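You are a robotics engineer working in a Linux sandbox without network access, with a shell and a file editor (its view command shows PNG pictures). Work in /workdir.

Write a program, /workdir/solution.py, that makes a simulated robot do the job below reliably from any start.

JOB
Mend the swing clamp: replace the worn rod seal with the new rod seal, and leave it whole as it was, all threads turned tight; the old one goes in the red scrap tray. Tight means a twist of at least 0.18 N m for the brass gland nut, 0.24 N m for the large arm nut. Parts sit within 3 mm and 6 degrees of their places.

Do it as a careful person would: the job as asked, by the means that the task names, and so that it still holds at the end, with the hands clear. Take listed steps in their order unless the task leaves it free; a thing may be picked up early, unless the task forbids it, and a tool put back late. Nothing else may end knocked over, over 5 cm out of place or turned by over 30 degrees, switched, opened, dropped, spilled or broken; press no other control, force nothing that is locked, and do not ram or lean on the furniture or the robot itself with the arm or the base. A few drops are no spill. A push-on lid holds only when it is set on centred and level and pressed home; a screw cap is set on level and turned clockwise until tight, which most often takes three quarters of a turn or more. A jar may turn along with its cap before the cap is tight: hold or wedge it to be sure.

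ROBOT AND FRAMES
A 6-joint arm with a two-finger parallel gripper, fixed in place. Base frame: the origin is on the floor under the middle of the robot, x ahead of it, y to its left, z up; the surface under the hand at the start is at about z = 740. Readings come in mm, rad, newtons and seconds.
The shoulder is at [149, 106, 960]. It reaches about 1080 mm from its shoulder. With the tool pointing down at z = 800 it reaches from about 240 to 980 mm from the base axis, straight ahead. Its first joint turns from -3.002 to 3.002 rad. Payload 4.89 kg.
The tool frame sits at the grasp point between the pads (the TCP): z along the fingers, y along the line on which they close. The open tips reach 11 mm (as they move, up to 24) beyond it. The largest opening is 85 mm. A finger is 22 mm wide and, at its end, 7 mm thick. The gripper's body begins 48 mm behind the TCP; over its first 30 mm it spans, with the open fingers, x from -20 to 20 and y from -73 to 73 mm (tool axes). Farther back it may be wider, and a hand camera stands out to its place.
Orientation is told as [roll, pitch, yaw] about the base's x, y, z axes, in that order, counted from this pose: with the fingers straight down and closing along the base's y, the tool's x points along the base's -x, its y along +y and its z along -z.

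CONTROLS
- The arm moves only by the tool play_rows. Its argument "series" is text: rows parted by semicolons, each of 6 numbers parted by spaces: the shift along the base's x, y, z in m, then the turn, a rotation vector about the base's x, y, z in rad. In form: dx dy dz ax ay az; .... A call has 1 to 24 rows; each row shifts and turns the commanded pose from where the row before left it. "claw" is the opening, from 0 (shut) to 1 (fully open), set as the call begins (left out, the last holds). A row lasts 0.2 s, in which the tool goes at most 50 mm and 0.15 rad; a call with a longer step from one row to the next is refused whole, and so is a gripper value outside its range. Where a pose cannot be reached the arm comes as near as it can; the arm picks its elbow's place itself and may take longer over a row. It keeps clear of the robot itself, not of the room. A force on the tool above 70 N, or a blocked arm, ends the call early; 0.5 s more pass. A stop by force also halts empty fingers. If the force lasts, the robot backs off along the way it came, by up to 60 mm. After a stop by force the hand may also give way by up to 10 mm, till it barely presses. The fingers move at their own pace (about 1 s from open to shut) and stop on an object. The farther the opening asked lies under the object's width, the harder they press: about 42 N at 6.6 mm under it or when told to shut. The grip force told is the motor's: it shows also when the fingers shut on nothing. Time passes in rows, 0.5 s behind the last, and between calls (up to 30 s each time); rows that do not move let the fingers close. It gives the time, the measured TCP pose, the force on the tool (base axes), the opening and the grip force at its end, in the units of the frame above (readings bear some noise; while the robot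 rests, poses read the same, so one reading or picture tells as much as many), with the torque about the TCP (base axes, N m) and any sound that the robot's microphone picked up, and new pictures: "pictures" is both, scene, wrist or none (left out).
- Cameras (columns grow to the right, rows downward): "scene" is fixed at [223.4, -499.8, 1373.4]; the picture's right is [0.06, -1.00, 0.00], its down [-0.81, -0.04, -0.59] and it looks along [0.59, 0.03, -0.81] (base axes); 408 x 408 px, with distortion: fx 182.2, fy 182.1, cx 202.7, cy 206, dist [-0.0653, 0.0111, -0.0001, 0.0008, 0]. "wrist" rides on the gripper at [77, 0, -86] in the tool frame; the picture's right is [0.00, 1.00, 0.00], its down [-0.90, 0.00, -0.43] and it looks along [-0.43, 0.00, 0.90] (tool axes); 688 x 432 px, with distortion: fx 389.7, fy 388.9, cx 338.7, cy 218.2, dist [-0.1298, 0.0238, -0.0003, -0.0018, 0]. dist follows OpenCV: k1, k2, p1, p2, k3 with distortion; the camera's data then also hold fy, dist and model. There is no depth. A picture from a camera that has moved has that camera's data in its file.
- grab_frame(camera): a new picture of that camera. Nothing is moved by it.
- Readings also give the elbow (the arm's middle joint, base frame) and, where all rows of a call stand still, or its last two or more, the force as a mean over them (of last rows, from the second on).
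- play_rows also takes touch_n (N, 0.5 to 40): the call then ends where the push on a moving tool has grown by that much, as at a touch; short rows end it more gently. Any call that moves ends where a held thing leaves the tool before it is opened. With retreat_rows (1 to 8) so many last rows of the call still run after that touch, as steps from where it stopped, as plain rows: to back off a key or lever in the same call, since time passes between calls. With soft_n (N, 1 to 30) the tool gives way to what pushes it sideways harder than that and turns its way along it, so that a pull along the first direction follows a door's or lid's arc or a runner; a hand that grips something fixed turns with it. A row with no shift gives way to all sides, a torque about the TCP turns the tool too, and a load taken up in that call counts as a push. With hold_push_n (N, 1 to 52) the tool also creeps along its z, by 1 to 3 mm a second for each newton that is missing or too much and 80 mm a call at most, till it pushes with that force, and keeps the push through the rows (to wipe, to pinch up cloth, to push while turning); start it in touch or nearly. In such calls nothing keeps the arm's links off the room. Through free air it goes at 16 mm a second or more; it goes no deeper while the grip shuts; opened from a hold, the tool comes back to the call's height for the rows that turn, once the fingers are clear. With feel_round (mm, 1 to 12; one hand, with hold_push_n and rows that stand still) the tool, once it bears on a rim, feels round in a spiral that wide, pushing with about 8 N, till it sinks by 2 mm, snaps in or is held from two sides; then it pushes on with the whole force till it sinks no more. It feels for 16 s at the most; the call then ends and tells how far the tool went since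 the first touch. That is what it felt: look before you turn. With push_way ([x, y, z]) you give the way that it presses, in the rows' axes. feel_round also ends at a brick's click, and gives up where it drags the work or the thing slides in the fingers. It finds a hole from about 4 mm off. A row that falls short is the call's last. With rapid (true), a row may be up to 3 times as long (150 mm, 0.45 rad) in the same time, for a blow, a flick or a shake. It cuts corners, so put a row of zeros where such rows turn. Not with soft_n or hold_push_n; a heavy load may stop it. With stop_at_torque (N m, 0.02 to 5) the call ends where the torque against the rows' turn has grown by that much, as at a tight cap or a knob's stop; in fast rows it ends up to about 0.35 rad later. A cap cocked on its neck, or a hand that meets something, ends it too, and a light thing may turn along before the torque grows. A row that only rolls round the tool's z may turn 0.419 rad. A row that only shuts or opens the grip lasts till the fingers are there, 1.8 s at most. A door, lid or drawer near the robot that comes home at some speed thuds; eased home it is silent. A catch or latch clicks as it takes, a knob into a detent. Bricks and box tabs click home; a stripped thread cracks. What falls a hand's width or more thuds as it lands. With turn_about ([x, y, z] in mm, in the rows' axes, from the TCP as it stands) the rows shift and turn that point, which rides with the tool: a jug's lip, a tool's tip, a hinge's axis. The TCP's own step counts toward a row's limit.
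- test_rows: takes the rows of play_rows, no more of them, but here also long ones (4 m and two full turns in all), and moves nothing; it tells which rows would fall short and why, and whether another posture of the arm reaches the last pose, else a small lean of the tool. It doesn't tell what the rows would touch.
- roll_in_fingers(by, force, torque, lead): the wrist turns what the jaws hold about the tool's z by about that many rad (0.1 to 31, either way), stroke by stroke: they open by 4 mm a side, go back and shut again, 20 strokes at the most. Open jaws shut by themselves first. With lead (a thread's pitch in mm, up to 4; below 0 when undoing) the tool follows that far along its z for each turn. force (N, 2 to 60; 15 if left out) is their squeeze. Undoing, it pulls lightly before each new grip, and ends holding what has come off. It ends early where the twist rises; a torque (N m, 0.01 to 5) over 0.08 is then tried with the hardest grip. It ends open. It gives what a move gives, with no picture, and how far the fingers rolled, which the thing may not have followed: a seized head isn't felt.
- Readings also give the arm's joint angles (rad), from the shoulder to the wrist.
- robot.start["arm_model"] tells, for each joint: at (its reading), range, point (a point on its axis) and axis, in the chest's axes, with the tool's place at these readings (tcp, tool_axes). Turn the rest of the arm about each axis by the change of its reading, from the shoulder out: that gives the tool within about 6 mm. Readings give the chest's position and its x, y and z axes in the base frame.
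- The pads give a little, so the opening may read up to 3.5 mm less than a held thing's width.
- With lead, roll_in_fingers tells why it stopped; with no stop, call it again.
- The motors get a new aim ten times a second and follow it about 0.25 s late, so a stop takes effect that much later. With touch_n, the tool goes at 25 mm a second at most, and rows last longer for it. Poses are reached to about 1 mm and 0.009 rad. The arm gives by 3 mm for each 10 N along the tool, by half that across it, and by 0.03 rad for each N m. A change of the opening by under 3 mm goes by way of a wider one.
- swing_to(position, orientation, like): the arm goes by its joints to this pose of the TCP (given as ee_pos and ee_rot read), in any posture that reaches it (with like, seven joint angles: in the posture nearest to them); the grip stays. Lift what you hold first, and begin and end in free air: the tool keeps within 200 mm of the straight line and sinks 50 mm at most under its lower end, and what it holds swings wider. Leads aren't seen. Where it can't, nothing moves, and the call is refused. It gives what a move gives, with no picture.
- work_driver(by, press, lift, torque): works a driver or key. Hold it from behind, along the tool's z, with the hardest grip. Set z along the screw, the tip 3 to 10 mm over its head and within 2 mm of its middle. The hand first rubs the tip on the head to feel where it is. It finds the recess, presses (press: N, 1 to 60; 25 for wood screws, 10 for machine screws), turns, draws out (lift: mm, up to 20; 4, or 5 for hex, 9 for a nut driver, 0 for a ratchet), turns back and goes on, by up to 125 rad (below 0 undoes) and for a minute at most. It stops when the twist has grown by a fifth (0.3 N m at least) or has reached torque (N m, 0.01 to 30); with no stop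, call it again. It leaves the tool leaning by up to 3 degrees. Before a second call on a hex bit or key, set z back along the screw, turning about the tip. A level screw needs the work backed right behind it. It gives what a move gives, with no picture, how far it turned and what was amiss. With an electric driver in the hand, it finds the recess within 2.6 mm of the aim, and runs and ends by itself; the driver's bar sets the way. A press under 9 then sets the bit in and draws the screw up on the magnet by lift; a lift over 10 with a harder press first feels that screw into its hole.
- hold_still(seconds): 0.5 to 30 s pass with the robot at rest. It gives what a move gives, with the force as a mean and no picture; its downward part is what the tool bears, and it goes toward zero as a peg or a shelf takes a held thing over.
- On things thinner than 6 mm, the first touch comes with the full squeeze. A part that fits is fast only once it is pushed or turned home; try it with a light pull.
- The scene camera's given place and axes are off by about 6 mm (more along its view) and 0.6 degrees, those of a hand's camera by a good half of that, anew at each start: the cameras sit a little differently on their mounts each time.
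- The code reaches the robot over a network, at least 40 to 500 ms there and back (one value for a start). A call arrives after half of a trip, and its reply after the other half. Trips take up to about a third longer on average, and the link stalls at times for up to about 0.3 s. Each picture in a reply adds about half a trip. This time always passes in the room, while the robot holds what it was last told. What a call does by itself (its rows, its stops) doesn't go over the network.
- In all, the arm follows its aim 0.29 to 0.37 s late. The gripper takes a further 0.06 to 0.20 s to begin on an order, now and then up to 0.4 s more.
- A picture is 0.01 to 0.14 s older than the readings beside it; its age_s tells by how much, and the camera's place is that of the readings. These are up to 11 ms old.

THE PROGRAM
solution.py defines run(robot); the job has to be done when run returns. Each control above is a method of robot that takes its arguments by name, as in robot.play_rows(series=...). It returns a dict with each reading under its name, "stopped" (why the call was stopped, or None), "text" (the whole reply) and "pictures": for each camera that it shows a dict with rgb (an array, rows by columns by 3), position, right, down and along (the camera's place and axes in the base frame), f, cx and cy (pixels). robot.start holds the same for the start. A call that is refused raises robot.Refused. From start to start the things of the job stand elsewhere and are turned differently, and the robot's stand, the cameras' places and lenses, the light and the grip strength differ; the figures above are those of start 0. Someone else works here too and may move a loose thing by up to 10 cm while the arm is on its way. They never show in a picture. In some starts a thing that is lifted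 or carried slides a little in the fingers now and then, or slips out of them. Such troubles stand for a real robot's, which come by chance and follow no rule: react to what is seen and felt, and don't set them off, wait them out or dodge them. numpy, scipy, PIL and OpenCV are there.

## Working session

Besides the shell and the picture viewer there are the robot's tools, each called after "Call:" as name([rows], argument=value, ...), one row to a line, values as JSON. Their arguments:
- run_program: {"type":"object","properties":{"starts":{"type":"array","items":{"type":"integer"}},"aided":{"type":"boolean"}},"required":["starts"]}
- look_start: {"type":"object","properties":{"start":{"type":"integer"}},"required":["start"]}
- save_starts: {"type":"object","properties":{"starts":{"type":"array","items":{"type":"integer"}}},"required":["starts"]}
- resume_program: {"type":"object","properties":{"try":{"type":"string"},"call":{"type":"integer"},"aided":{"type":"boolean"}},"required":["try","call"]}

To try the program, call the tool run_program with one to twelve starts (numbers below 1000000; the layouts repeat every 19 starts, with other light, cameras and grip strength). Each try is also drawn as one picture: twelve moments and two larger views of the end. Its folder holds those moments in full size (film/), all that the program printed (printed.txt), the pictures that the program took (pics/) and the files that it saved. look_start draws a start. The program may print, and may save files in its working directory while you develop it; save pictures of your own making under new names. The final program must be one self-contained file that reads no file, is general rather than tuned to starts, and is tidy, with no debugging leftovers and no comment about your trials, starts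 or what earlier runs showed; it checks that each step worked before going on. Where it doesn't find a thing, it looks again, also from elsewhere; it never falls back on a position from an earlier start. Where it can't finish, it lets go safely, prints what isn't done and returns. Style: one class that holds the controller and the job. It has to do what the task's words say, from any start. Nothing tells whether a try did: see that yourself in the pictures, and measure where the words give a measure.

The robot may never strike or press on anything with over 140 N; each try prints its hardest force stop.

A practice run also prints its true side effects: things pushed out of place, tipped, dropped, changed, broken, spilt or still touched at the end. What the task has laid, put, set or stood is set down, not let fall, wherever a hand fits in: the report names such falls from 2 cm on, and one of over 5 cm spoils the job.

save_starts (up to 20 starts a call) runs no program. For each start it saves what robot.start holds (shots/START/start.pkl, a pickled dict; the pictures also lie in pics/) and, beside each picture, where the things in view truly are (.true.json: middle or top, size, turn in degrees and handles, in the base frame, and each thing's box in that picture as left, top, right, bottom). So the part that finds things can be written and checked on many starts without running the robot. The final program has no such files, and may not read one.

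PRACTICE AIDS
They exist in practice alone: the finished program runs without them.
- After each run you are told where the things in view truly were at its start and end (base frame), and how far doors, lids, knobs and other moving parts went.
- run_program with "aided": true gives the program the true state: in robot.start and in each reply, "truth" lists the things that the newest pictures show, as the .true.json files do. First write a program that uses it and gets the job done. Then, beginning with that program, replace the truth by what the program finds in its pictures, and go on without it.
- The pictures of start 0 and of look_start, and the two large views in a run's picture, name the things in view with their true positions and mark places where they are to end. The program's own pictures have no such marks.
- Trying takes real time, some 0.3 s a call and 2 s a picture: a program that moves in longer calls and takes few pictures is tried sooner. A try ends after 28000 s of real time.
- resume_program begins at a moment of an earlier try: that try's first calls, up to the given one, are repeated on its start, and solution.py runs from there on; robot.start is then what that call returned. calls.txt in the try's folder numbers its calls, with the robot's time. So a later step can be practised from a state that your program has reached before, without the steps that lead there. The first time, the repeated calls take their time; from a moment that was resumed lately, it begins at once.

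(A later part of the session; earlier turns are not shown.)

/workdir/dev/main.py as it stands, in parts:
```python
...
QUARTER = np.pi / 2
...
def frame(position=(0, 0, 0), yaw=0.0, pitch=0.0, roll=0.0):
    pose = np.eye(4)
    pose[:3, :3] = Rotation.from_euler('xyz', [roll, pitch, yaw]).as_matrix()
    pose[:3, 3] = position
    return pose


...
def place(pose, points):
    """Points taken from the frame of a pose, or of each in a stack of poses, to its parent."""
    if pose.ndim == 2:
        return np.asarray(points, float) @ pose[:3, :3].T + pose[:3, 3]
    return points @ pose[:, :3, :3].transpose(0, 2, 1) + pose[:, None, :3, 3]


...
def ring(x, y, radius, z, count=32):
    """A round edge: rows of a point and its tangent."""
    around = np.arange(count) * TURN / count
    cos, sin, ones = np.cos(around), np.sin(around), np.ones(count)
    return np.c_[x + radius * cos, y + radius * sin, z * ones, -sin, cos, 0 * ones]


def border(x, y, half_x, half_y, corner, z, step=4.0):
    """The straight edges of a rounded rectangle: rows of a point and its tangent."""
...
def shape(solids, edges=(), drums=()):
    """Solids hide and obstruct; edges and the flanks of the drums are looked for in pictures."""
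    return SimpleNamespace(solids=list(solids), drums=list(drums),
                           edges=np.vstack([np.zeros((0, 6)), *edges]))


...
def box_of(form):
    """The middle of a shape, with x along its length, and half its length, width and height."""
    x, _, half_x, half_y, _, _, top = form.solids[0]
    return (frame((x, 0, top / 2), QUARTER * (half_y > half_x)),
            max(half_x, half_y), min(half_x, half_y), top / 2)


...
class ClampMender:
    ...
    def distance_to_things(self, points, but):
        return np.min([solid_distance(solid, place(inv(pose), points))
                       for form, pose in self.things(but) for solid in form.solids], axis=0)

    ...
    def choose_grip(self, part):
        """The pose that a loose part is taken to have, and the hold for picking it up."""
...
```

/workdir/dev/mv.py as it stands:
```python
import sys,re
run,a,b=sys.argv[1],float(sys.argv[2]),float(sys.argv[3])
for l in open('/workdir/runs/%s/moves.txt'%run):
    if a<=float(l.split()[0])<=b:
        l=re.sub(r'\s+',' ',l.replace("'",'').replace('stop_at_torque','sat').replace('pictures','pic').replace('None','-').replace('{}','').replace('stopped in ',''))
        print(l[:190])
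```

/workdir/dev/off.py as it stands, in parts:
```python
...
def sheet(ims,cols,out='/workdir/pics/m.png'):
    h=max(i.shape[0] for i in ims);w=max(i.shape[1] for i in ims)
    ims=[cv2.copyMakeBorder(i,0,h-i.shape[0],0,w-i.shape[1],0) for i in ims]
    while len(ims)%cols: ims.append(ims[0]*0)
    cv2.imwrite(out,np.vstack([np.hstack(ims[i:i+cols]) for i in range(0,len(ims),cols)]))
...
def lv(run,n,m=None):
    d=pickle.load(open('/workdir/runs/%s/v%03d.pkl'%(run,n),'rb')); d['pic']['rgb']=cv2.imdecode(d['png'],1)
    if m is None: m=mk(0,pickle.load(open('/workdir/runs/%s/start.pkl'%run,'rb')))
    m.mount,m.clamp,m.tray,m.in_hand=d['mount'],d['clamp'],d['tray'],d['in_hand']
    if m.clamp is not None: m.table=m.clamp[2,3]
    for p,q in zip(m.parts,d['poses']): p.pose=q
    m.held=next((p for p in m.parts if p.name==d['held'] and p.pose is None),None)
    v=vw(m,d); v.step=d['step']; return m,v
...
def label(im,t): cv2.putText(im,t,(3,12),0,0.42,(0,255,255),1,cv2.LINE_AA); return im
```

```bash
cd /workdir/runs/044_start134 && grep -v share log.txt | awk '$1>640' | cut -c1-200 | grep -v "fit v" | head -60; echo; ls | head -5; ls v*.pkl | wc -l
```

```text
   704 PRINT Setback: something is in the way of the worn rod seal.
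   704 RECOVER
   720   slid worn rod seal True [-0.64 -1.44  0.75 -0.   -0.22  0.  ]
   725   slid worn rod seal True [-0.13 -0.04  0.17  0.    0.1   0.  ]
   794 PRINT Setback: the scrap tray is out of reach.
   794 RECOVER
   800   slid worn rod seal True [-0.04 -1.42 -0.07 -0.    0.18  0.  ]
   894 PRINT Setback: the worn rod seal is not in the tray.
   894 RECOVER
   936 PRINT Setback: the scrap tray is out of reach.
   936 RECOVER
   942   slid worn rod seal True [ 0.32 -1.36 -0.18  0.    0.43 -0.  ]
  1038 PRINT Setback: the worn rod seal is not in the tray.
  1038 RECOVER
  1079 PRINT Setback: the scrap tray is out of reach.
  1079 RECOVER
  1086   slid worn rod seal True [-0.04 -1.46 -0.01  0.    0.21 -0.  ]
  1188 PRINT Setback: the worn rod seal is not in the tray.
  1188 PRINT Stopped, as 8 attempts failed. Not done: put the worn rod seal in the scrap tray; fit the new rod seal; fit the gland plate; fit the brass gland nut; fit the brass gland nut; fit the clam
  1188 RECOVER

calls.txt
film
film.png
fits.pkl
log.txt
83
```

View /workdir/runs/044_start134/film.png

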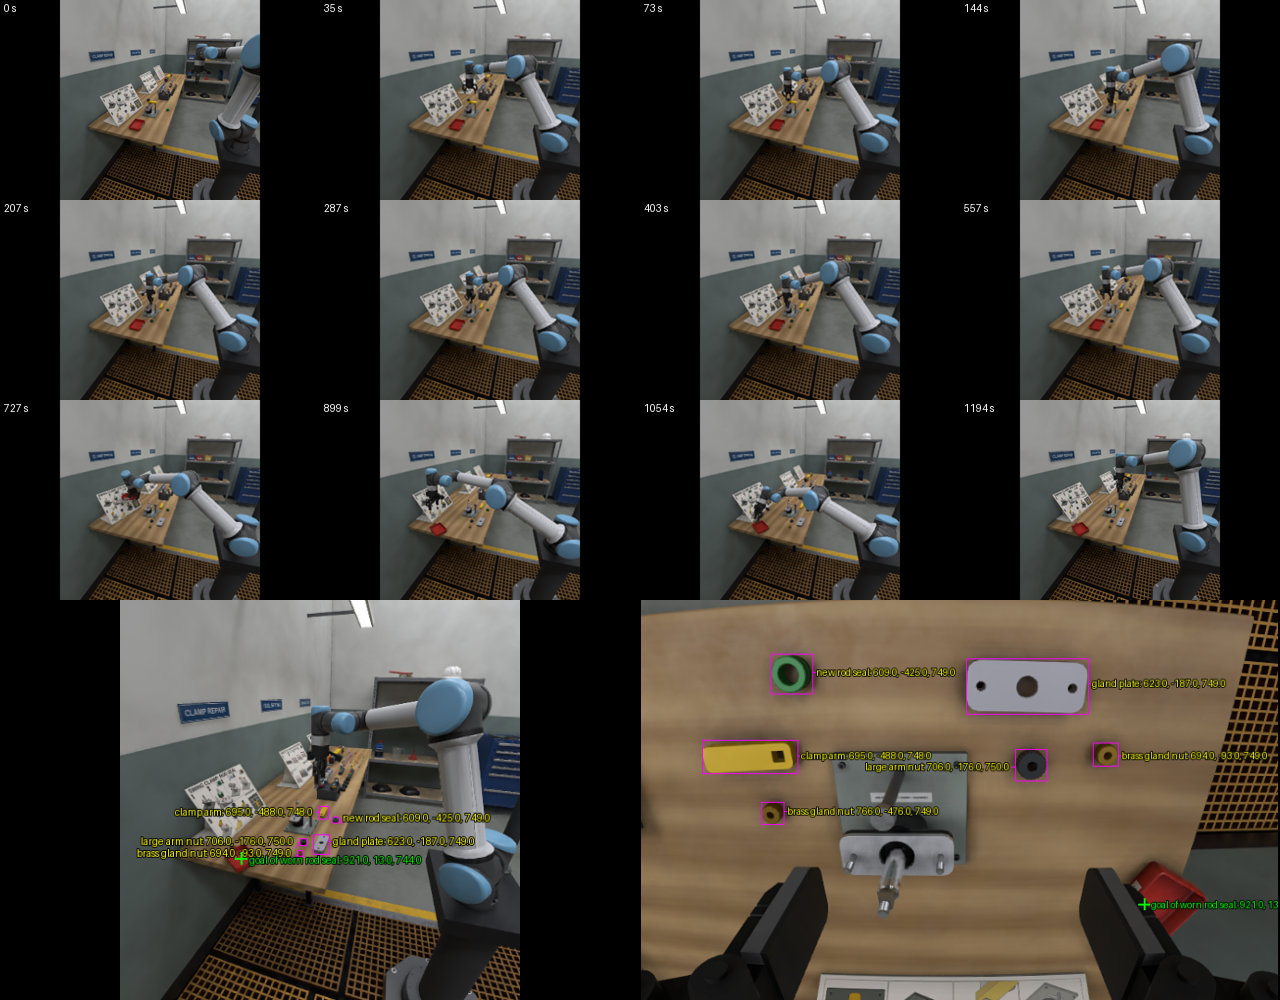

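View /workdir/runs/044_start137/film.png

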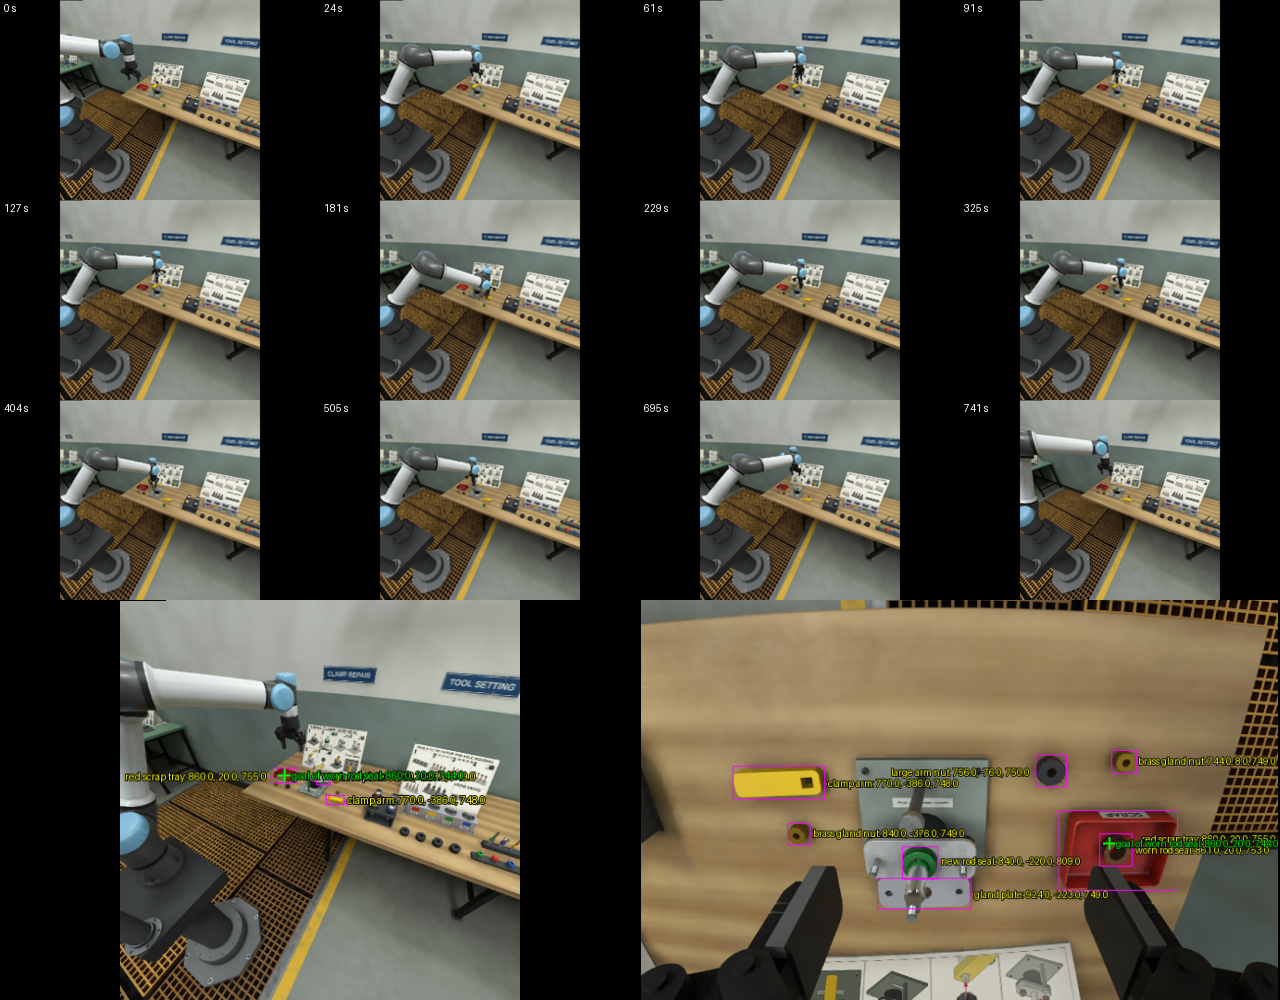

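```bash
cd /workdir/runs/044_start134 && grep -v share log.txt | awk '$1>555 && $1<730' | cut -c1-220 | awk '!/fit v/ || /q0\.[6-9]/ || /q1/' | head -120
```

```text
   558   fit v20 height_on_seat PLATE q1.00 [ 789.97 -319.66  806.66] [ 0.   -0.   -0.13] gland pla err [-0.03  0.34  0.66] yaw -90.0 tilt 0
   577   fit v21 measure_hold PLATE q0.96 [ 622.36 -271.92  920.43] [ 0.25 -0.08 -0.61] gland pla err [0.35 0.04 0.43] yaw -90.0 tilt 0
   577   fit v21 measure_hold PLATE q0.96 [ 622.36 -271.8   920.5 ] [ 0.36 -0.08 -0.61] gland pla err [0.35 0.14 0.5 ] yaw -90.0 tilt 0
   577   fit v21 measure_hold PLATE q0.96 [ 622.36 -271.92  920.43] [ 0.25 -0.08 -0.61] gland pla err [0.35 0.04 0.43] yaw -90.0 tilt 0
   577   slid gland plate True [-0.18 -0.16  0.2  -0.    0.38  0.  ]
   586   fit v22 measure_hold PLATE q0.87 [ 622.35 -188.53  921.79] [ -0.2   -0.16 179.36] gland pla err [ 0.37 -0.56  0.79] yaw 90.0 tilt 1
   586   fit v22 measure_hold PLATE q0.88 [ 622.34 -188.4   921.72] [ -0.33  -0.17 179.36] gland pla err [ 0.36 -0.45  0.72] yaw 90.0 tilt 1
   586   fit v22 measure_hold PLATE q0.87 [ 622.35 -188.53  921.79] [ -0.2   -0.16 179.36] gland pla err [ 0.37 -0.56  0.79] yaw 90.0 tilt 1
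   586   slid gland plate True [ 0.02 -0.02  0.02  0.   -0.13 -0.  ]
   595 STEP scrap worn rod seal calls 216
   605   fit v23 height_on_seat SEAL q0.63 [ 790.17 -319.68  800.8 ] [ 0.   -0.   -0.02] worn rod  err [0.17 0.32 0.8 ] yaw -90.0 tilt 0
   623 PRINT Setback: the worn rod seal slipped out of the fingers.
   623 RECOVER
   631   fit v25 match_lying SEAL q0.70 [ 807.34 -164.86  740.11] [ 0. -0.  0.] worn rod  err [-0.66 -0.86  0.11] yaw -81.0 tilt 0
   648   fit v28 match_lying SEAL q0.61 [ 807.45 -164.73  739.49] [ 0. -0.  0.] worn rod  err [-0.55 -0.73 -0.51] yaw -81.0 tilt 0
   664   fit v29 match_lying SEAL q0.90 [ 807.29 -164.45  740.13] [ 0. -0. 90.] worn rod  err [-0.71 -0.45  0.13] yaw -81.0 tilt 0
   704 PRINT Setback: something is in the way of the worn rod seal.
   704 RECOVER
   720   fit v33 measure_hold SEAL q0.91 [ 873.05 -187.64  907.98] [-0.37  0.03 -0.28] worn rod  err [ 0.05  0.42 -0.02] yaw -166.0 tilt 1
   720   fit v33 measure_hold SEAL q0.87 [ 873.06 -186.66  908.39] [ 0.04  0.03 -0.28] worn rod  err [0.07 1.33 0.39] yaw -166.0 tilt 1
   720   slid worn rod seal True [-0.64 -1.44  0.75 -0.   -0.22  0.  ]
   725   fit v34 measure_hold SEAL q0.93 [ 898.14 -260.57  908.61] [0.22 0.23 0.26] worn rod  err [0.18 0.4  0.61] yaw -165.0 tilt 1
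   725   fit v34 measure_hold SEAL q0.93 [ 898.14 -260.57  908.61] [0.22 0.23 0.26] worn rod  err [0.18 0.4  0.61] yaw -165.0 tilt 1
   725   fit v34 measure_hold SEAL q0.93 [ 898.14 -260.57  908.61] [0.22 0.23 0.26] worn rod  err [0.18 0.4  0.61] yaw -165.0 tilt 1
   725   slid worn rod seal True [-0.13 -0.04  0.17  0.    0.1   0.  ]
```

```bash
cd /workdir/runs/044_start137 && grep -v share log.txt | awk '$1>480' | cut -c1-220 | awk '!/fit v/ || /q0\.[6-9]/ || /q1/ || /PLATE/' | head -120
```

```text
   521   fit v18 measure_hold GLAND_NUT q0.84 [ 839.94 -376.17  914.62] [ 0.01 -0.03 89.81] brass gla err [-0.05 -0.17  0.62] yaw -40.0 tilt 0
   521   fit v18 measure_hold GLAND_NUT q0.88 [ 841.23 -376.16  913.23] [-0.68 -0.03 89.81] brass gla err [ 1.12 -0.16 -0.77] yaw -40.0 tilt 0
   521   fit v18 measure_hold GLAND_NUT q0.86 [ 840.22 -376.16  914.28] [ 0.01 -0.03 89.81] brass gla err [ 0.22 -0.16  0.28] yaw -40.0 tilt 0
   521   slid brass gland nut True [ 0.23  0.03 -1.32  0.   -0.01  0.  ]
   531 STEP remove gland plate calls 198
   537   fit v19 height_on_seat PLATE q1.00 [ 840.21 -219.93  806.94] [ 0.   -0.   -0.26] gland pla err [0.21 0.07 0.94] yaw -90.0 tilt 0
   557   fit v20 measure_hold PLATE q0.98 [ 962.55 -160.04  919.02] [-0.56 -7.3  -0.36] gland pla err [0.41 0.05 0.95] yaw -90.0 tilt 7
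   557   fit v20 measure_hold PLATE q0.96 [ 962.45 -159.44  919.37] [-0.16 -7.3  -0.36] gland pla err [0.31 0.59 1.3 ] yaw -90.0 tilt 7
   557   fit v20 measure_hold PLATE q0.98 [ 962.55 -160.04  919.02] [-0.56 -7.3  -0.36] gland pla err [0.41 0.05 0.95] yaw -90.0 tilt 7
   557   slid gland plate True [-0.2   0.08 -0.25  0.    0.16 -0.  ]
   567 STEP scrap worn rod seal calls 212
   574   fit v21 height_on_seat SEAL q0.67 [ 840.31 -219.57  800.54] [ 0.   -0.   -0.12] worn rod  err [0.31 0.43 0.54] yaw -90.0 tilt 0
   586 PRINT Setback: the worn rod seal slipped out of the fingers.
   586 RECOVER
   594   fit v22 height_on_seat SEAL q0.70 [ 840.45 -219.68  800.45] [ 0.   -0.   -0.12] worn rod  err [0.45 0.32 0.45] yaw -91.0 tilt 0
   640 STEP install new rod seal calls 240
   647   fit v25 match_lying SEAL q0.64 [ 672.46 -392.44  740.44] [ 0. -0.  0.] new rod s err [ 0.46 -0.44  0.44] yaw -174.0 tilt 0
   655   fit v26 match_lying SEAL q0.94 [ 672.25 -392.    740.53] [ 0. -0. 15.] new rod s err [ 0.25 -0.    0.53] yaw -174.0 tilt 0
   668   fit v27 measure_hold SEAL q0.95 [ 840.22 -220.48  907.58] [ 0.33 -0.02 -0.41] new rod s err [0.21 0.47 0.58] yaw 170.0 tilt 0
   668   fit v27 measure_hold SEAL q0.95 [ 840.21 -220.34  907.63] [ 0.41 -0.02 -0.41] new rod s err [0.21 0.59 0.63] yaw 170.0 tilt 0
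   668   fit v27 measure_hold SEAL q0.95 [ 840.22 -220.48  907.58] [ 0.33 -0.02 -0.41] new rod s err [0.21 0.47 0.58] yaw 170.0 tilt 0
   668   slid new rod seal True [-0.06  0.07  0.12  0.    0.11  0.  ]
   681 feel [0.0, 1.1, -65.5] None
   691   fit v28 height_on_seat SEAL q0.79 [ 839.88 -219.7   800.76] [ 0.   -0.   -0.12] new rod s err [-0.12  0.3   0.76] yaw 169.0 tilt 0
   691 STEP install gland plate calls 263
   698   fit v29 match_lying PLATE q0.81 [ 959.57 -159.51  740.48] [ 0.  -0.  -0.3] gland pla err [ 0.57 -0.51  0.48] yaw -90.0 tilt 0
   698   fit v29 match_lying PLATE q0.43 [ 959.6  -140.85  740.46] [ 0.   -0.   -0.24] gland pla err [ 0.6  18.15  0.46] yaw -90.0 tilt 0
   698   fit v29 match_lying PLATE q0.43 [ 959.44 -177.66  740.46] [ 0.   -0.   -0.19] gland pla err [  0.44 -18.66   0.46] yaw -90.0 tilt 0
   698   fit v29 match_lying PLATE q0.21 [1090.35 -213.16  740.42] [ 0.   -0.   77.86] leaflet err [ -56.65   -4.16 -123.58] yaw -85.0 tilt 0
   706   fit v30 match_lying PLATE q0.08 [ 955.33 -164.32  740.48] [ 0.   -0.   -3.01] gland pla err [31.33 58.68  0.48] yaw -88.0 tilt 0
   706 PRINT Setback: the gland plate is no longer where it was seen.
   706 RECOVER
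   718   fit v31 match_lying PLATE q0.73 [ 923.78 -222.93  740.45] [ 0.   -0.    2.28] gland pla err [-0.22  0.07  0.45] yaw -88.0 tilt 0
   718   fit v31 match_lying PLATE q0.21 [ 907.75 -182.11  740.43] [ 0.   -0.   76.14] gland pla err [-16.25  40.89   0.43] yaw -88.0 tilt 0
   718   fit v31 match_lying PLATE q0.17 [ 909.12 -261.99  740.43] [  0.    -0.   103.14] gland pla err [-14.88 -38.99   0.43] yaw -88.0 tilt 0
   718   fit v31 match_lying PLATE q0.22 [1090.12 -212.87  740.42] [ 0.   -0.   77.66] leaflet err [ -56.88   -3.87 -123.58] yaw -85.0 tilt 0
   718 PRINT Setback: there is no room to grip the gland plate.
   718 RECOVER
   722   fit v32 match_lying PLATE q0.30 [1068.31 -226.81  740.42] [ 0.   -0.    5.16] gland pla err [144.31  -3.81   0.42] yaw -88.0 tilt 0
   722   fit v32 match_lying PLATE q0.76 [ 923.95 -222.56  740.47] [ 0.   -0.    2.27] gland pla err [-0.05  0.44  0.47] yaw -88.0 tilt 0
   722   fit v32 match_lying PLATE q0.34 [1085.85 -277.85  740.42] [ 0.   -0.    5.04] leaflet err [ -61.15  -68.85 -123.58] yaw -85.0 tilt 0
   722   fit v32 match_lying PLATE q0.23 [1087.45  -95.83  740.42] [ 0.   -0.   71.88] leaflet err [ -59.55  113.17 -123.58] yaw -85.0 tilt 0
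   722 PRINT Setback: there is no room to grip the gland plate.
   722 RECOVER
   724   fit v33 match_lying PLATE q0.30 [1068.3  -226.81  740.42] [ 0.   -0.    5.17] gland pla err [144.3   -3.81   0.42] yaw -88.0 tilt 0
   724   fit v33 match_lying PLATE q0.78 [ 923.97 -222.58  740.47] [ 0.   -0.    2.32] gland pla err [-0.03  0.42  0.47] yaw -88.0 tilt 0
   724   fit v33 match_lying PLATE q0.33 [1085.83 -277.98  740.42] [ 0.   -0.    4.98] leaflet err [ -61.17  -68.98 -123.58] yaw -85.0 tilt 0
   724   fit v33 match_lying PLATE q0.16 [1092.77  -93.68  740.42] [ 0.   -0.   82.14] leaflet err [ -54.23  115.32 -123.58] yaw -85.0 tilt 0
   724 PRINT Setback: there is no room to grip the gland plate.
   724 RECOVER
   727   fit v34 match_lying PLATE q0.30 [1068.03 -227.61  740.41] [ 0. -0.  5.] gland pla err [144.03  -4.61   0.41] yaw -88.0 tilt 0
   727   fit v34 match_lying PLATE q0.87 [ 923.74 -222.66  740.47] [ 0.  -0.   2.3] gland pla err [-0.26  0.34  0.47] yaw -88.0 tilt 0
   727   fit v34 match_lying PLATE q0.34 [1072.58 -276.22  740.43] [ 0.   -0.    5.21] gland pla err [148.58 -53.22   0.43] yaw -88.0 tilt 0
   727   fit v34 match_lying PLATE q0.17 [1091.61  -93.58  740.43] [ 0.   -0.   87.79] leaflet err [ -55.39  115.42 -123.57] yaw -85.0 tilt 0
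   727 PRINT Setback: there is no room to grip the gland plate.
   727 RECOVER
   730   fit v35 match_lying PLATE q0.30 [1068.26 -227.    740.41] [ 0.   -0.    5.15] gland pla err [144.26  -4.     0.41] yaw -88.0 tilt 0
   730   fit v35 match_lying PLATE q0.76 [ 923.77 -222.37  740.46] [ 0.   -0.    2.18] gland pla err [-0.23  0.63  0.46] yaw -88.0 tilt 0
   730   fit v35 match_lying PLATE q0.31 [1085.74 -277.69  740.43] [ 0.   -0.    4.79] leaflet err [ -61.26  -68.69 -123.57] yaw -85.0 tilt 0
   730   fit v35 match_lying PLATE q0.22 [1091.85  -93.32  740.42] [ 0.   -0.   87.53] leaflet err [ -55.15  115.68 -123.58] yaw -85.0 tilt 0
   730 PRINT Setback: there is no room to grip the gland plate.
   730 RECOVER
   733   fit v36 match_lying PLATE q0.31 [1068.26 -226.78  740.42] [ 0.   -0.    5.16] gland pla err [144.26  -3.78   0.42] yaw -88.0 tilt 0
   733   fit v36 match_lying PLATE q0.73 [ 923.86 -222.57  740.47] [ 0.   -0.    2.29] gland pla err [-0.14  0.43  0.47] yaw -88.0 tilt 0
   733   fit v36 match_lying PLATE q0.33 [1085.68 -278.18  740.43] [ 0.   -0.    4.67] leaflet err [ -61.32  -69.18 -123.57] yaw -85.0 tilt 0
   733   fit v36 match_lying PLATE q0.16 [1093.56  -93.79  740.42] [ 0.   -0.   82.76] leaflet err [ -53.44  115.21 -123.58] yaw -85.0 tilt 0
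   733 PRINT Setback: there is no room to grip the gland plate.
   733 RECOVER
   736   fit v37 match_lying PLATE q0.30 [1068.03 -226.49  740.42] [ 0.   -0.    5.19] gland pla err [144.03  -3.49   0.42] yaw -88.0 tilt 0
   736   fit v37 match_lying PLATE q0.86 [ 923.87 -222.71  740.47] [ 0.   -0.    2.24] gland pla err [-0.13  0.29  0.47] yaw -88.0 tilt 0
   736   fit v37 match_lying PLATE q0.39 [1072.61 -276.23  740.43] [ 0.   -0.    5.17] gland pla err [148.61 -53.23   0.43] yaw -88.0 tilt 0
   736   fit v37 match_lying PLATE q0.22 [1091.82  -93.87  740.43] [ 0.   -0.   88.24] leaflet err [ -55.18  115.13 -123.57] yaw -85.0 tilt 0
   736 PRINT Setback: there is no room to grip the gland plate.
   736 PRINT Stopped, as 8 attempts failed. Not done: fit the gland plate; fit the brass gland nut; fit the brass gland nut; fit the clamp arm; fit the large arm nut; see that the worn rod seal is still in the tray.
   736 RECOVER
```

```bash
cd /workdir && cat dev/off.py | head -80; python3 dev/mv.py 044_start134 660 730 2>&1 | cut -c1-230
```

```text
import sys,pickle,time; sys.path.insert(0,'/workdir/dev')
from main import *
class Fake:
    Refused=KeyError
    def __init__(s,start): s.start=start
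def ld(n): return pickle.load(open('/workdir/runs/'+n+'.pkl','rb'))
def mk(s,start=None):
    return ClampMender(Fake(start or pickle.load(open(f'/workdir/shots/{s}/start.pkl','rb'))))
def vw(m,n):
    d=ld(n) if isinstance(n,str) else n; m.state=dict(m.state,ee_pos=d['ee_pos'],ee_rot=d['ee_rot'],grip_width=d['w'])
    hand=m.given_camera(d['pic'])@inv(m.nominal_mount); hand[:3,3]=d['ee_pos']; v=m.read(d['pic'],hand); v.rgb=d['pic']['rgb']; v.truth=d.get('truth'); return v
def overlay(m,v,form,pose,others=(),k=3,size=None,gain=0):
    pts,px,nr=m.visible_edges(v,form,pose,list(others))
    im=(255*(v.rgb[:,:,::-1]/255.)**.7).astype(np.uint8); im[v.clear<.5]=(im[v.clear<.5]*[1.0,.6,.6]+[50,0,0]).clip(0,255)
    c=m.project(v,place(pose,form.edges[:,:3])); lo,hi=c.min(0),c.max(0); mid=(lo+hi)/2; h=(hi-lo).max()/2+14
    if size: k=size/(2*h)
    n=int(round(2*h*k)); M=np.array([[k,0,n/2-k*mid[0]],[0,k,n/2-k*mid[1]]]); im=cv2.warpAffine(im,M,(n,n),flags=cv2.INTER_CUBIC)
    if len(px):
        o,w=m.nearest_edges(v,px,nr,2)
        for q,oo,ww in zip(px,o,w): cv2.circle(im,tuple(np.round((M[:,:2]@q+M[:,2])*8).astype(int)),8,(255,255,0) if abs(oo)<.8 and ww>EDGE_CONTRAST else (0,0,255),-1,cv2.LINE_AA,3)
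    return im
def sheet(ims,cols,out='/workdir/pics/m.png'):
    h=max(i.shape[0] for i in ims);w=max(i.shape[1] for i in ims)
    ims=[cv2.copyMakeBorder(i,0,h-i.shape[0],0,w-i.shape[1],0) for i in ims]
    while len(ims)%cols: ims.append(ims[0]*0)
    cv2.imwrite(out,np.vstack([np.hstack(ims[i:i+cols]) for i in range(0,len(ims),cols)]))
def whole(m):
    solids, edges, drums = list(BODY.solids), [BODY.edges], list(BODY.drums)
    for part in m.stack:
        x, y, z = part.seat[:3, 3]; offset = np.array([x, y, 0, 0, 0, z, z])
        solids += [solid + offset for solid in part.shape.solids]; drums += [solid + offset for solid in part.shape.drums]; edges.append(part.shape.edges + [x, y, z, 0, 0, 0])
    return shape(solids, edges, drums)
np.set_printoptions(precision=2,suppress=True,linewidth=200)
def lv(run,n,m=None):
    d=pickle.load(open('/workdir/runs/%s/v%03d.pkl'%(run,n),'rb')); d['pic']['rgb']=cv2.imdecode(d['png'],1)
    if m is None: m=mk(0,pickle.load(open('/workdir/runs/%s/start.pkl'%run,'rb')))
    m.mount,m.clamp,m.tray,m.in_hand=d['mount'],d['clamp'],d['tray'],d['in_hand']
    if m.clamp is not None: m.table=m.clamp[2,3]
    for p,q in zip(m.parts,d['poses']): p.pose=q
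    m.held=next((p for p in m.parts if p.name==d['held'] and p.pose is None),None)
    v=vw(m,d); v.step=d['step']; return m,v
def fits(run):
    f=open('/workdir/runs/%s/fits.pkl'%run,'rb'); out=[]
    while True:
        try: out.append(pickle.load(f))
        except EOFError: return out
def label(im,t): cv2.putText(im,t,(3,12),0,0.42,(0,255,255),1,cv2.LINE_AA); return im
 662 27 52 {touch_n: 8} aim [ 800.45 -164.73 818.09] [ 0. -0.52 0. ] err [ 0.55 -0.17 -1.39 1.73 -1.4 -2. ] F [0.26, 0.23, 0.35] M [0.04, -0.01, 0.01] w 52.4 g 0.1 
 663 3 - aim [ 800.45 -164.73 818.09] [ 0. -0.52 0. ] err [-0.45 -0.37 -0.39 1.73 -1.4 -2. ] F [-0.39, -0.15, 0.01] M [0.0, 0.01, 0.0] w 52.4 g 0.0 
 664 1 - {pic: wrist} aim [ 800.45 -164.73 818.09] [ 0. -0.52 0. ] err [-0.45 -0.37 -0.49 1.73 -1.4 -2. ] F [0.12, -0.07, -0.14] M [0.01, -0.04, 0.01] w 52.4 g 0.1 
 666 6 - {touch_n: 8} aim [ 800.29 -164.45 798.73] [ 0. -0.52 0. ] err [-0.59 0.25 0.17 1.73 -1.4 -2. ] F [0.2, 0.09, -0.13] M [-0.02, -0.02, -0.02] w 52.4 g 0.0 
 668 7 - {touch_n: 4.0} aim [ 800.29 -164.45 773.73] [ 0. -0.52 0. ] err [-0.09 -0.75 -0.43 1.73 -1.4 -2. ] F [-0.3, -0.2, 0.4] M [-0.01, 0.02, -0.03] w 52.4 g 0.1 
 674 1 0 aim [ 800.29 -164.45 773.73] [ 0. -0.52 0. ] err [ 0.11 -0.45 0.17 1.73 -3.4 -2. ] F [0.59, 0.19, 1.29] M [0.01, -0.02, -0.04] w 37.6 g 43.2 
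 675 3 - {touch_n: 15} aim [ 800.29 -164.45 788.73] [ 0. -0.52 0. ] err [-0.69 -0.55 -0.93 -0. -1.4 -1. ] F [-0.7, 0.3, -0.4] M [-0.08, 0.04, 0.0] w 37.6 g 44.3 
 678 12 - {touch_n: 8} aim [ 803.04 -119.53 788.73] [ 0. -0.52 0. ] err [-0.54 -0.17 -1.63 -0. -1.4 -1. ] F [0.5, 0.1, -1.9] M [-0.1, 0.02, -0.01] w 37.6 g 44.7 
 680 4 - aim [ 803.04 -119.53 941.9 ] [ 0. -0.52 0. ] err [ 0.26 -0.07 0.8 -0. -1.4 -1. ] F [0.2, -0.2, -0.8] M [-0.05, 0.01, 0.0] w 37.6 g 44.2 
 684 17 - aim [811.1 -83.1 961.9] [ 0. -0. -1.57] err [-0.9 -1. -1.6 -0. 2. 3.8] F [-0.16, 0.31, -1.41] M [0.01, 0.07, -0.02] w 37.6 g 43.7 
 686 3 - aim [811.1 -83.1 961.9] [ 0. -0. -1.57] err [-0. -0.7 0.1 -0. 2. 3.8] F [0.13, -0.19, -1.23] M [0.0, 0.07, -0.01] w 37.6 g 43.5 
 687 1 - {pic: wrist} aim [811.1 -83.1 961.9] [ 0. -0. -1.57] err [-0. -0.8 0.1 -0. 2. 3.8] F [-0.44, -0.08, -1.01] M [-0.03, 0.05, -0.02] w 37.6 g 44.0 
 690 12 - aim [ 927.17 -148.36 961.9 ] [ 0. -0. -0.26] err [-1.17 1.56 -0.1 -4.83 1.31 -5.2 ] F [-0.15, -0.04, -0.71] M [-0.05, 0.0, 0.04] w 37.6 g 43.4 
 691 3 - aim [ 927.17 -148.36 961.9 ] [ 0. -0. -0.26] err [ 0.43 -0.24 0.7 3.09 -3.93 3.81] F [0.22, -0.29, -1.08] M [-0.08, -0.02, 0.03] w 37.6 g 43.8 
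 692 1 - {pic: wrist} aim [ 927.17 -148.36 961.9 ] [ 0. -0. -0.26] err [ 0.43 -0.24 0.7 3.09 -3.93 3.81] F [0.01, 0.04, -1.14] M [-0.06, 0.0, 0.02] w 37.6 g 43.2 
 697 16 - aim [1020.25 -53.15 961.9 ] [-0.36 -0.18 1.08] err [-0.75 -1.05 1.7 0.67 2.73 4.98] F [0.24, 0.32, -1.04] M [-0.04, -0.04, 0.01] w 37.6 g 43.9 
 698 3 - aim [1020.25 -53.15 961.9 ] [-0.36 -0.18 1.08] err [-0.15 0.25 -0.4 -0.26 0.99 -4.37] F [0.19, -0.15, -0.91] M [-0.04, -0.05, -0.04] w 37.6 g 44.1 
 699 1 - {pic: wrist} aim [1020.25 -53.15 961.9 ] [-0.36 -0.18 1.08] err [-0.15 0.15 -0.4 -0.26 0.99 -4.37] F [0.2, 0.01, -0.88] M [-0.01, -0.06, -0.02] w 37.6 g 43.9 
 701 5 - aim [1016.84 -59.14 941.9 ] [-0.13 -0.58 1.11] err [-0.14 -0.96 -0.5 -0.04 -2.58 0.96] F [-0.1, -0.1, -0.9] M [-0.04, -0.06, 0.01] w 37.6 g 44.0 
 703 8 - aim [1016.84 -59.14 812.67] [ 0. -0.53 1.05] err [-0.04 -0.36 -1.07 -3.46 -0. 2.8 ] F [-2.09, -0.09, 2.23] M [-0.03, -0.1, 0.0] w 37.6 g 43.9 
 704 16 - {touch_n: 3.0} aim [1016.84 -59.14 810.5 ] [ 0. -0.53 1.05] err [-0.04 0.14 0. -2.6 1.5 3.8 ] F [0.4, 0.0, -1.4] M [-0.07, -0.06, 0.02] w 37.6 g 44.2 row 2: the force on the tool c
 711 27 - {touch_n: 15} aim [1016.8 -59. 941.9] [-0.13 -0.57 1.12] err [ 0.6 0.1 1.9 2.28 -0.96 -1.85] F [-0.1, 0.3, -1.7] M [-0.02, -0.04, 0.05] w 37.6 g 43.5 
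 717 23 - aim [ 874.12 -181.21 941.9 ] [ 0. -0.53 -1.57] err [-0.52 0.41 2.2 2. 2.6 2.29] F [-0.31, 0.2, -1.45] M [0.0, 0.09, -0.04] w 37.6 g 44.2 
 719 3 - aim [ 874.12 -181.21 941.9 ] [ 0. -0.53 -1.57] err [ 0.38 -0.39 -0.6 -3.01 -1.72 -6.2 ] F [0.06, 0.06, -1.38] M [0.01, 0.1, 0.0] w 37.6 g 43.8 
 720 1 - {pic: wrist} aim [ 874.12 -181.21 941.9 ] [ 0. -0.53 -1.57] err [ 0.38 -0.39 -0.5 -3.01 -1.72 -6.2 ] F [0.0, -0.09, -1.01] M [0.01, 0.08, 0.0] w 37.6 g 43.4 
 723 6 - aim [ 899.56 -254.27 941.9 ] [-0. -0.52 -1.57] err [ 1.04 -0.53 -0.9 -6.9 -2.57 -5.7 ] F [-0.41, 0.28, -0.33] M [-0.02, 0.04, 0.01] w 37.6 g 44.2 
 724 3 - aim [ 899.56 -254.27 941.9 ] [-0. -0.52 -1.57] err [ 0.14 -0.73 -0. 1.11 1.74 2.8 ] F [-0.13, 0.06, -1.15] M [0.03, 0.05, 0.01] w 37.6 g 44.0 
 725 1 - {pic: wrist} aim [ 899.56 -254.27 941.9 ] [-0. -0.52 -1.57] err [ 0.14 -0.73 0.1 1.11 1.74 2.8 ] F [0.12, -0.12, -1.02] M [0.03, 0.12, -0.01] w 37.6 g 44.3 
 727 1 - aim [ 899.6 -266.4 941.9] [ 0. -0.52 -1.57] err [-1.8 -1.2 0.1 2.81 0.01 5.8 ] F [-1.1, 1.6, -0.7] M [-0.04, 0.04, 0.05] w 37.6 g 43.2 
 730 8 - aim [ 899.6 -266.4 808.27] [-0. -0.52 -1.57] err [-1.4 0.8 1.13 0.81 -1.73 -0.2 ] F [-1.32, -0.12, -0.04] M [-0.07, -0.08, -0.13] w 37.6 g 43.9 
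```

```bash
cd /workdir/dev && cat parks.py | head -50; cat maps.py | head -40
```

```text
from maps import *
import kin
ims=[]
for run in sys.argv[1:]:
    m,n=replay(run,'remove large')
    st=m.robot.start; ch=np.array(st['chest position']); calls=[0]
    def can(p):
        calls[0]+=1
        if not YAW_RANGE[0]<=angles(p)[2]<=YAW_RANGE[1]: return False
        return kin.ik(st['arm_model'],ch,p[:3,3]+3*m.outward(p),Rotation.from_matrix(p[:3,:3]))[1]<0.5
    m.can_reach=can
    m,v=lv(run,n,m); im=cv2.resize(cv2.cvtColor(m.free*160,cv2.COLOR_GRAY2BGR),None,fx=2,fy=2)
    px=lambda P:np.round(((P[...,:2]-m.clamp[:2,3]+MAP_HALF)/MAP_CELL*2)[...,::-1]).astype(np.int32)
    out=[]
    for p in m.stack[::-1]:
        m.in_hand=inv(m.seat_hold(p)); p.pose=None; calls[0]=0
        p.pose=m.choose_place(p); x,_,hx,hy=p.shape.solids[0][:4]; h=p.pose@inv(m.in_hand)
        col={'dark':(60,60,60),'brass':(0,160,255),'yellow':(0,255,255),'steel':(255,255,255)}[p.colour]
        if p.round: cv2.circle(im,tuple(int(a) for a in px(p.pose[:3,3])),int(hx/2),col,-1)
        else: cv2.fillConvexPoly(im,px(place(p.pose,[(x+a*hx,b*hy,0) for a,b in ((1,1),(1,-1),(-1,-1),(-1,1))])),col)
        cv2.line(im,tuple(int(a) for a in px(h[:3,3])),tuple(int(a) for a in px((h@m.mount)[:3,3])),(255,0,0))
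        out.append('e%d g%d o%d c%d |'%(m.depth_in(m.table_top(),(p.pose@box_of(p.shape)[0])[None,None,:3,3])[0,0],m.clearance([h],p)[0][0],m.clearance([h],p)[1][0],calls[0]))
    print(run,*out)
    ims.append(label(np.ascontiguousarray(im[::-1,::-1][60:-60,20:-20]),run+' %s'%m.clamp[:2,3].round()))
sheet(ims,4)
from off import *
import glob
def replay(run,upto):
    m=None
    for n in range(1,200):
        m,v=lv(run,n,m)
        if v.step.startswith(upto): return m,n
        if m.clamp is not None: m.update_map(v)
if __name__=='__main__':
    ims=[]
    for run in sys.argv[1:]:
        m,n=replay(run,'remove large')
        im=cv2.cvtColor(m.free*160,cv2.COLOR_GRAY2BGR)
        count,labels,stats,_=cv2.connectedComponentsWithStats(cv2.morphologyEx(m.free,cv2.MORPH_OPEN,np.ones((5,5))))
        big=(labels==1+np.argmax(stats[1:,4])).astype(np.uint8)
        cv2.polylines(im,[cv2.convexHull(cv2.findNonZero(big))],True,(0,255,0))
        m,v=lv(run,n,m)
        for k in range(n,80):
            _,v=lv(run,k,m)
            if v.step.startswith('scrap'): break
        for p in m.parts:
            if p.pose is not None:
                c=(p.pose[:2,3]-m.clamp[:2,3]+MAP_HALF)/MAP_CELL; cv2.circle(im,(int(c[1]),int(c[0])),3,(0,0,255),-1)
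        ims.append(label(cv2.resize(im[::-1,::-1],None,fx=1.8,fy=1.8),run+' %s'%m.clamp[:2,3].round()))
    sheet(ims,4)
```

```bash
cd /workdir/dev && python3 maps.py 044_start13{4,5,6,7,8,9} 044_start14{0,1,2,3,4,5}
```

```text
(no output)
```

View /workdir/pics/m.png

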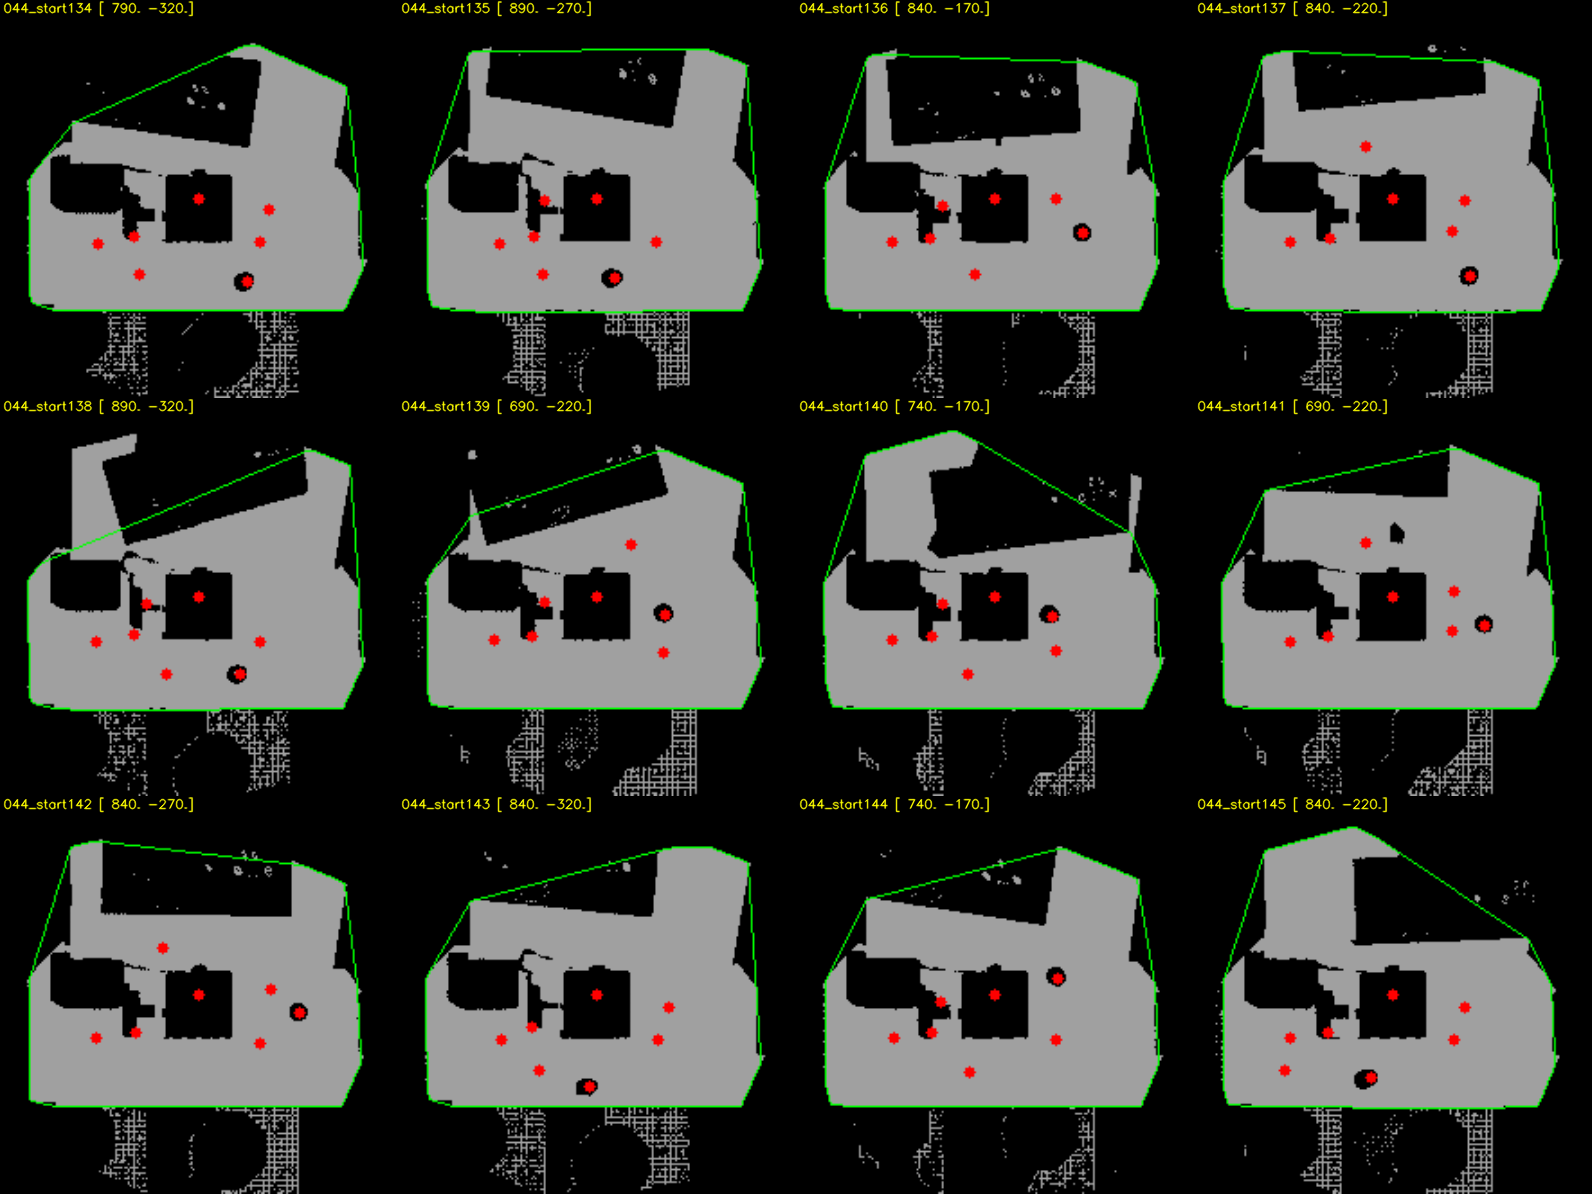

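```bash
cd /workdir/dev && cat > cover.py <<'EOF'
from off import *
from multiprocessing import Pool
def job(a):
    name,yaw,state=a
    m,v=lv('044_start137',21); m.free[:]=1
    m.can_reach=m.can_turn_to
    for p in m.parts: p.pose=None
    for p in {'bare':[m.worn_seal],'plate':[m.plate,*m.gland_nuts],'arm':[m.plate,*m.gland_nuts,m.arm]}[state]: p.pose=m.clamp@p.seat
    part={'plate':m.plate,'arm':m.arm,'brass':m.gland_nuts[0],'large':m.arm_nut,'seal':m.new_seal}[name]
    xs=np.arange(-170,171,10); ys=np.arange(-180,330,10); im=np.zeros((len(xs),len(ys),3),np.uint8)
    x,_,hx,hy,c,_,top=part.shape.solids[0]
    out=np.vstack([border(x,0,hx*k,hy*k,c*k,5,3)[:,:3] for k in (1,.6,.2)]) if not part.round else np.vstack([ring(0,0,hx*k,5)[:,:3] for k in (1,.5)])
    for i,px in enumerate(xs):
        for j,py in enumerate(ys):
            part.pose=m.clamp@frame((px,py,0),yaw)@frame((-x,0,0))@part.rest
            d=m.distance_to_things(place(part.pose,out),part).min()
            t=place(inv(m.tray),(part.pose@box_of(part.shape)[0])[:3,3])
            if d<0.3 or (abs(t[0])<49 and abs(t[1])<64): im[i,j]=60; continue
            if d>45: im[i,j]=(0,110,0); continue
            try: m.choose_grip(part); im[i,j]=(0,170,0)
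            except RuntimeError: im[i,j]=(0,0,255)
    return label(cv2.resize(im[::-1,::-1],None,fx=6,fy=6,interpolation=0),'%s %.0f %s'%(name,np.degrees(yaw),state))
if __name__=='__main__':
    jobs=[('plate',y,'bare') for y in (0,.3,.8,1.2,QUARTER)]+[('arm',y,'plate') for y in (0,.8,QUARTER-.3,QUARTER)]+[('brass',0,'plate'),('large',0,'arm'),('seal',0,'bare')]
    with Pool(8) as p: sheet(p.map(job,jobs),4)
EOF
nproc; time OMP_NUM_THREADS=1 OPENBLAS_NUM_THREADS=1 python3 cover.py
```

```text
2/workdir/dev/main.py:727: RuntimeWarning: overflow encountered in multiply
  distance = cv2.distanceTransform(region, cv2.DIST_L2, 5) * MAP_CELL
/workdir/dev/main.py:727: RuntimeWarning: overflow encountered in multiply
  distance = cv2.distanceTransform(region, cv2.DIST_L2, 5) * MAP_CELL
/workdir/dev/main.py:727: RuntimeWarning: overflow encountered in multiply
  distance = cv2.distanceTransform(region, cv2.DIST_L2, 5) * MAP_CELL
/workdir/dev/main.py:727: RuntimeWarning: overflow encountered in multiply
  distance = cv2.distanceTransform(region, cv2.DIST_L2, 5) * MAP_CELL
/workdir/dev/main.py:727: RuntimeWarning: overflow encountered in multiply
  distance = cv2.distanceTransform(region, cv2.DIST_L2, 5) * MAP_CELL
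/workdir/dev/main.py:727: RuntimeWarning: overflow encountered in multiply
  distance = cv2.distanceTransform(region, cv2.DIST_L2, 5) * MAP_CELL
/workdir/dev/main.py:727: RuntimeWarning: overflow encountered in multiply
  distance = cv2.distanceTransform(region, cv2.DIST_L2, 5) * MAP_CELL
/workdir/dev/main.py:727: RuntimeWarning: overflow encountered in multiply
  distance = cv2.distanceTransform(region, cv2.DIST_L2, 5) * MAP_CELL

real	2m21.200s
user	4m33.571s
sys	0m0.266s
```

View /workdir/pics/m.png

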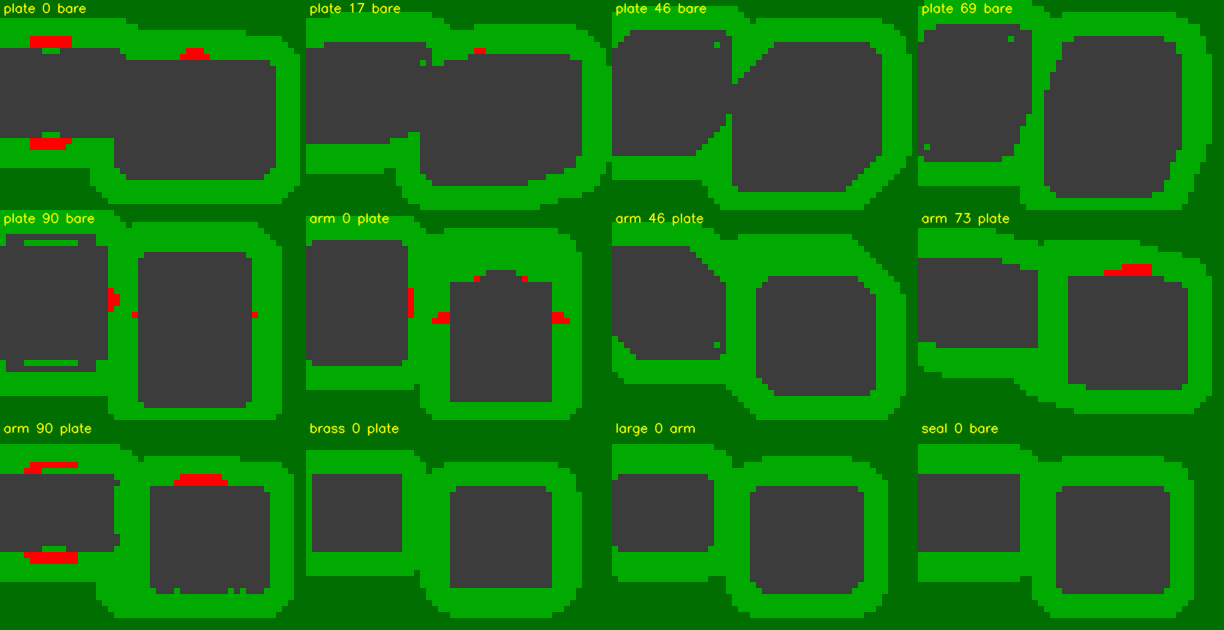

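```bash
cd /workdir/runs && for r in 037* 041* 044*; do grep -E "^ *[0-9]+ 1 0 " $r/moves.txt | sed -E 's/.* w ([0-9.]+) g.*/\1/' ; done | sort -n | awk '{printf "%.1f\n", int($1*2)/2}' | uniq -c | tr '\n' ';'
```

```text
      1 0.0;     13 21.5;     18 22.0;      2 22.5;      9 23.0;     52 23.5;     60 24.0;      5 29.0;     76 29.5;     56 30.0;      6 30.5;      1 31.0;      1 31.5;     14 34.5;      6 35.0;     27 35.5;     26 36.0;      7 37.5;     32 49.5;     41 50.0;
```

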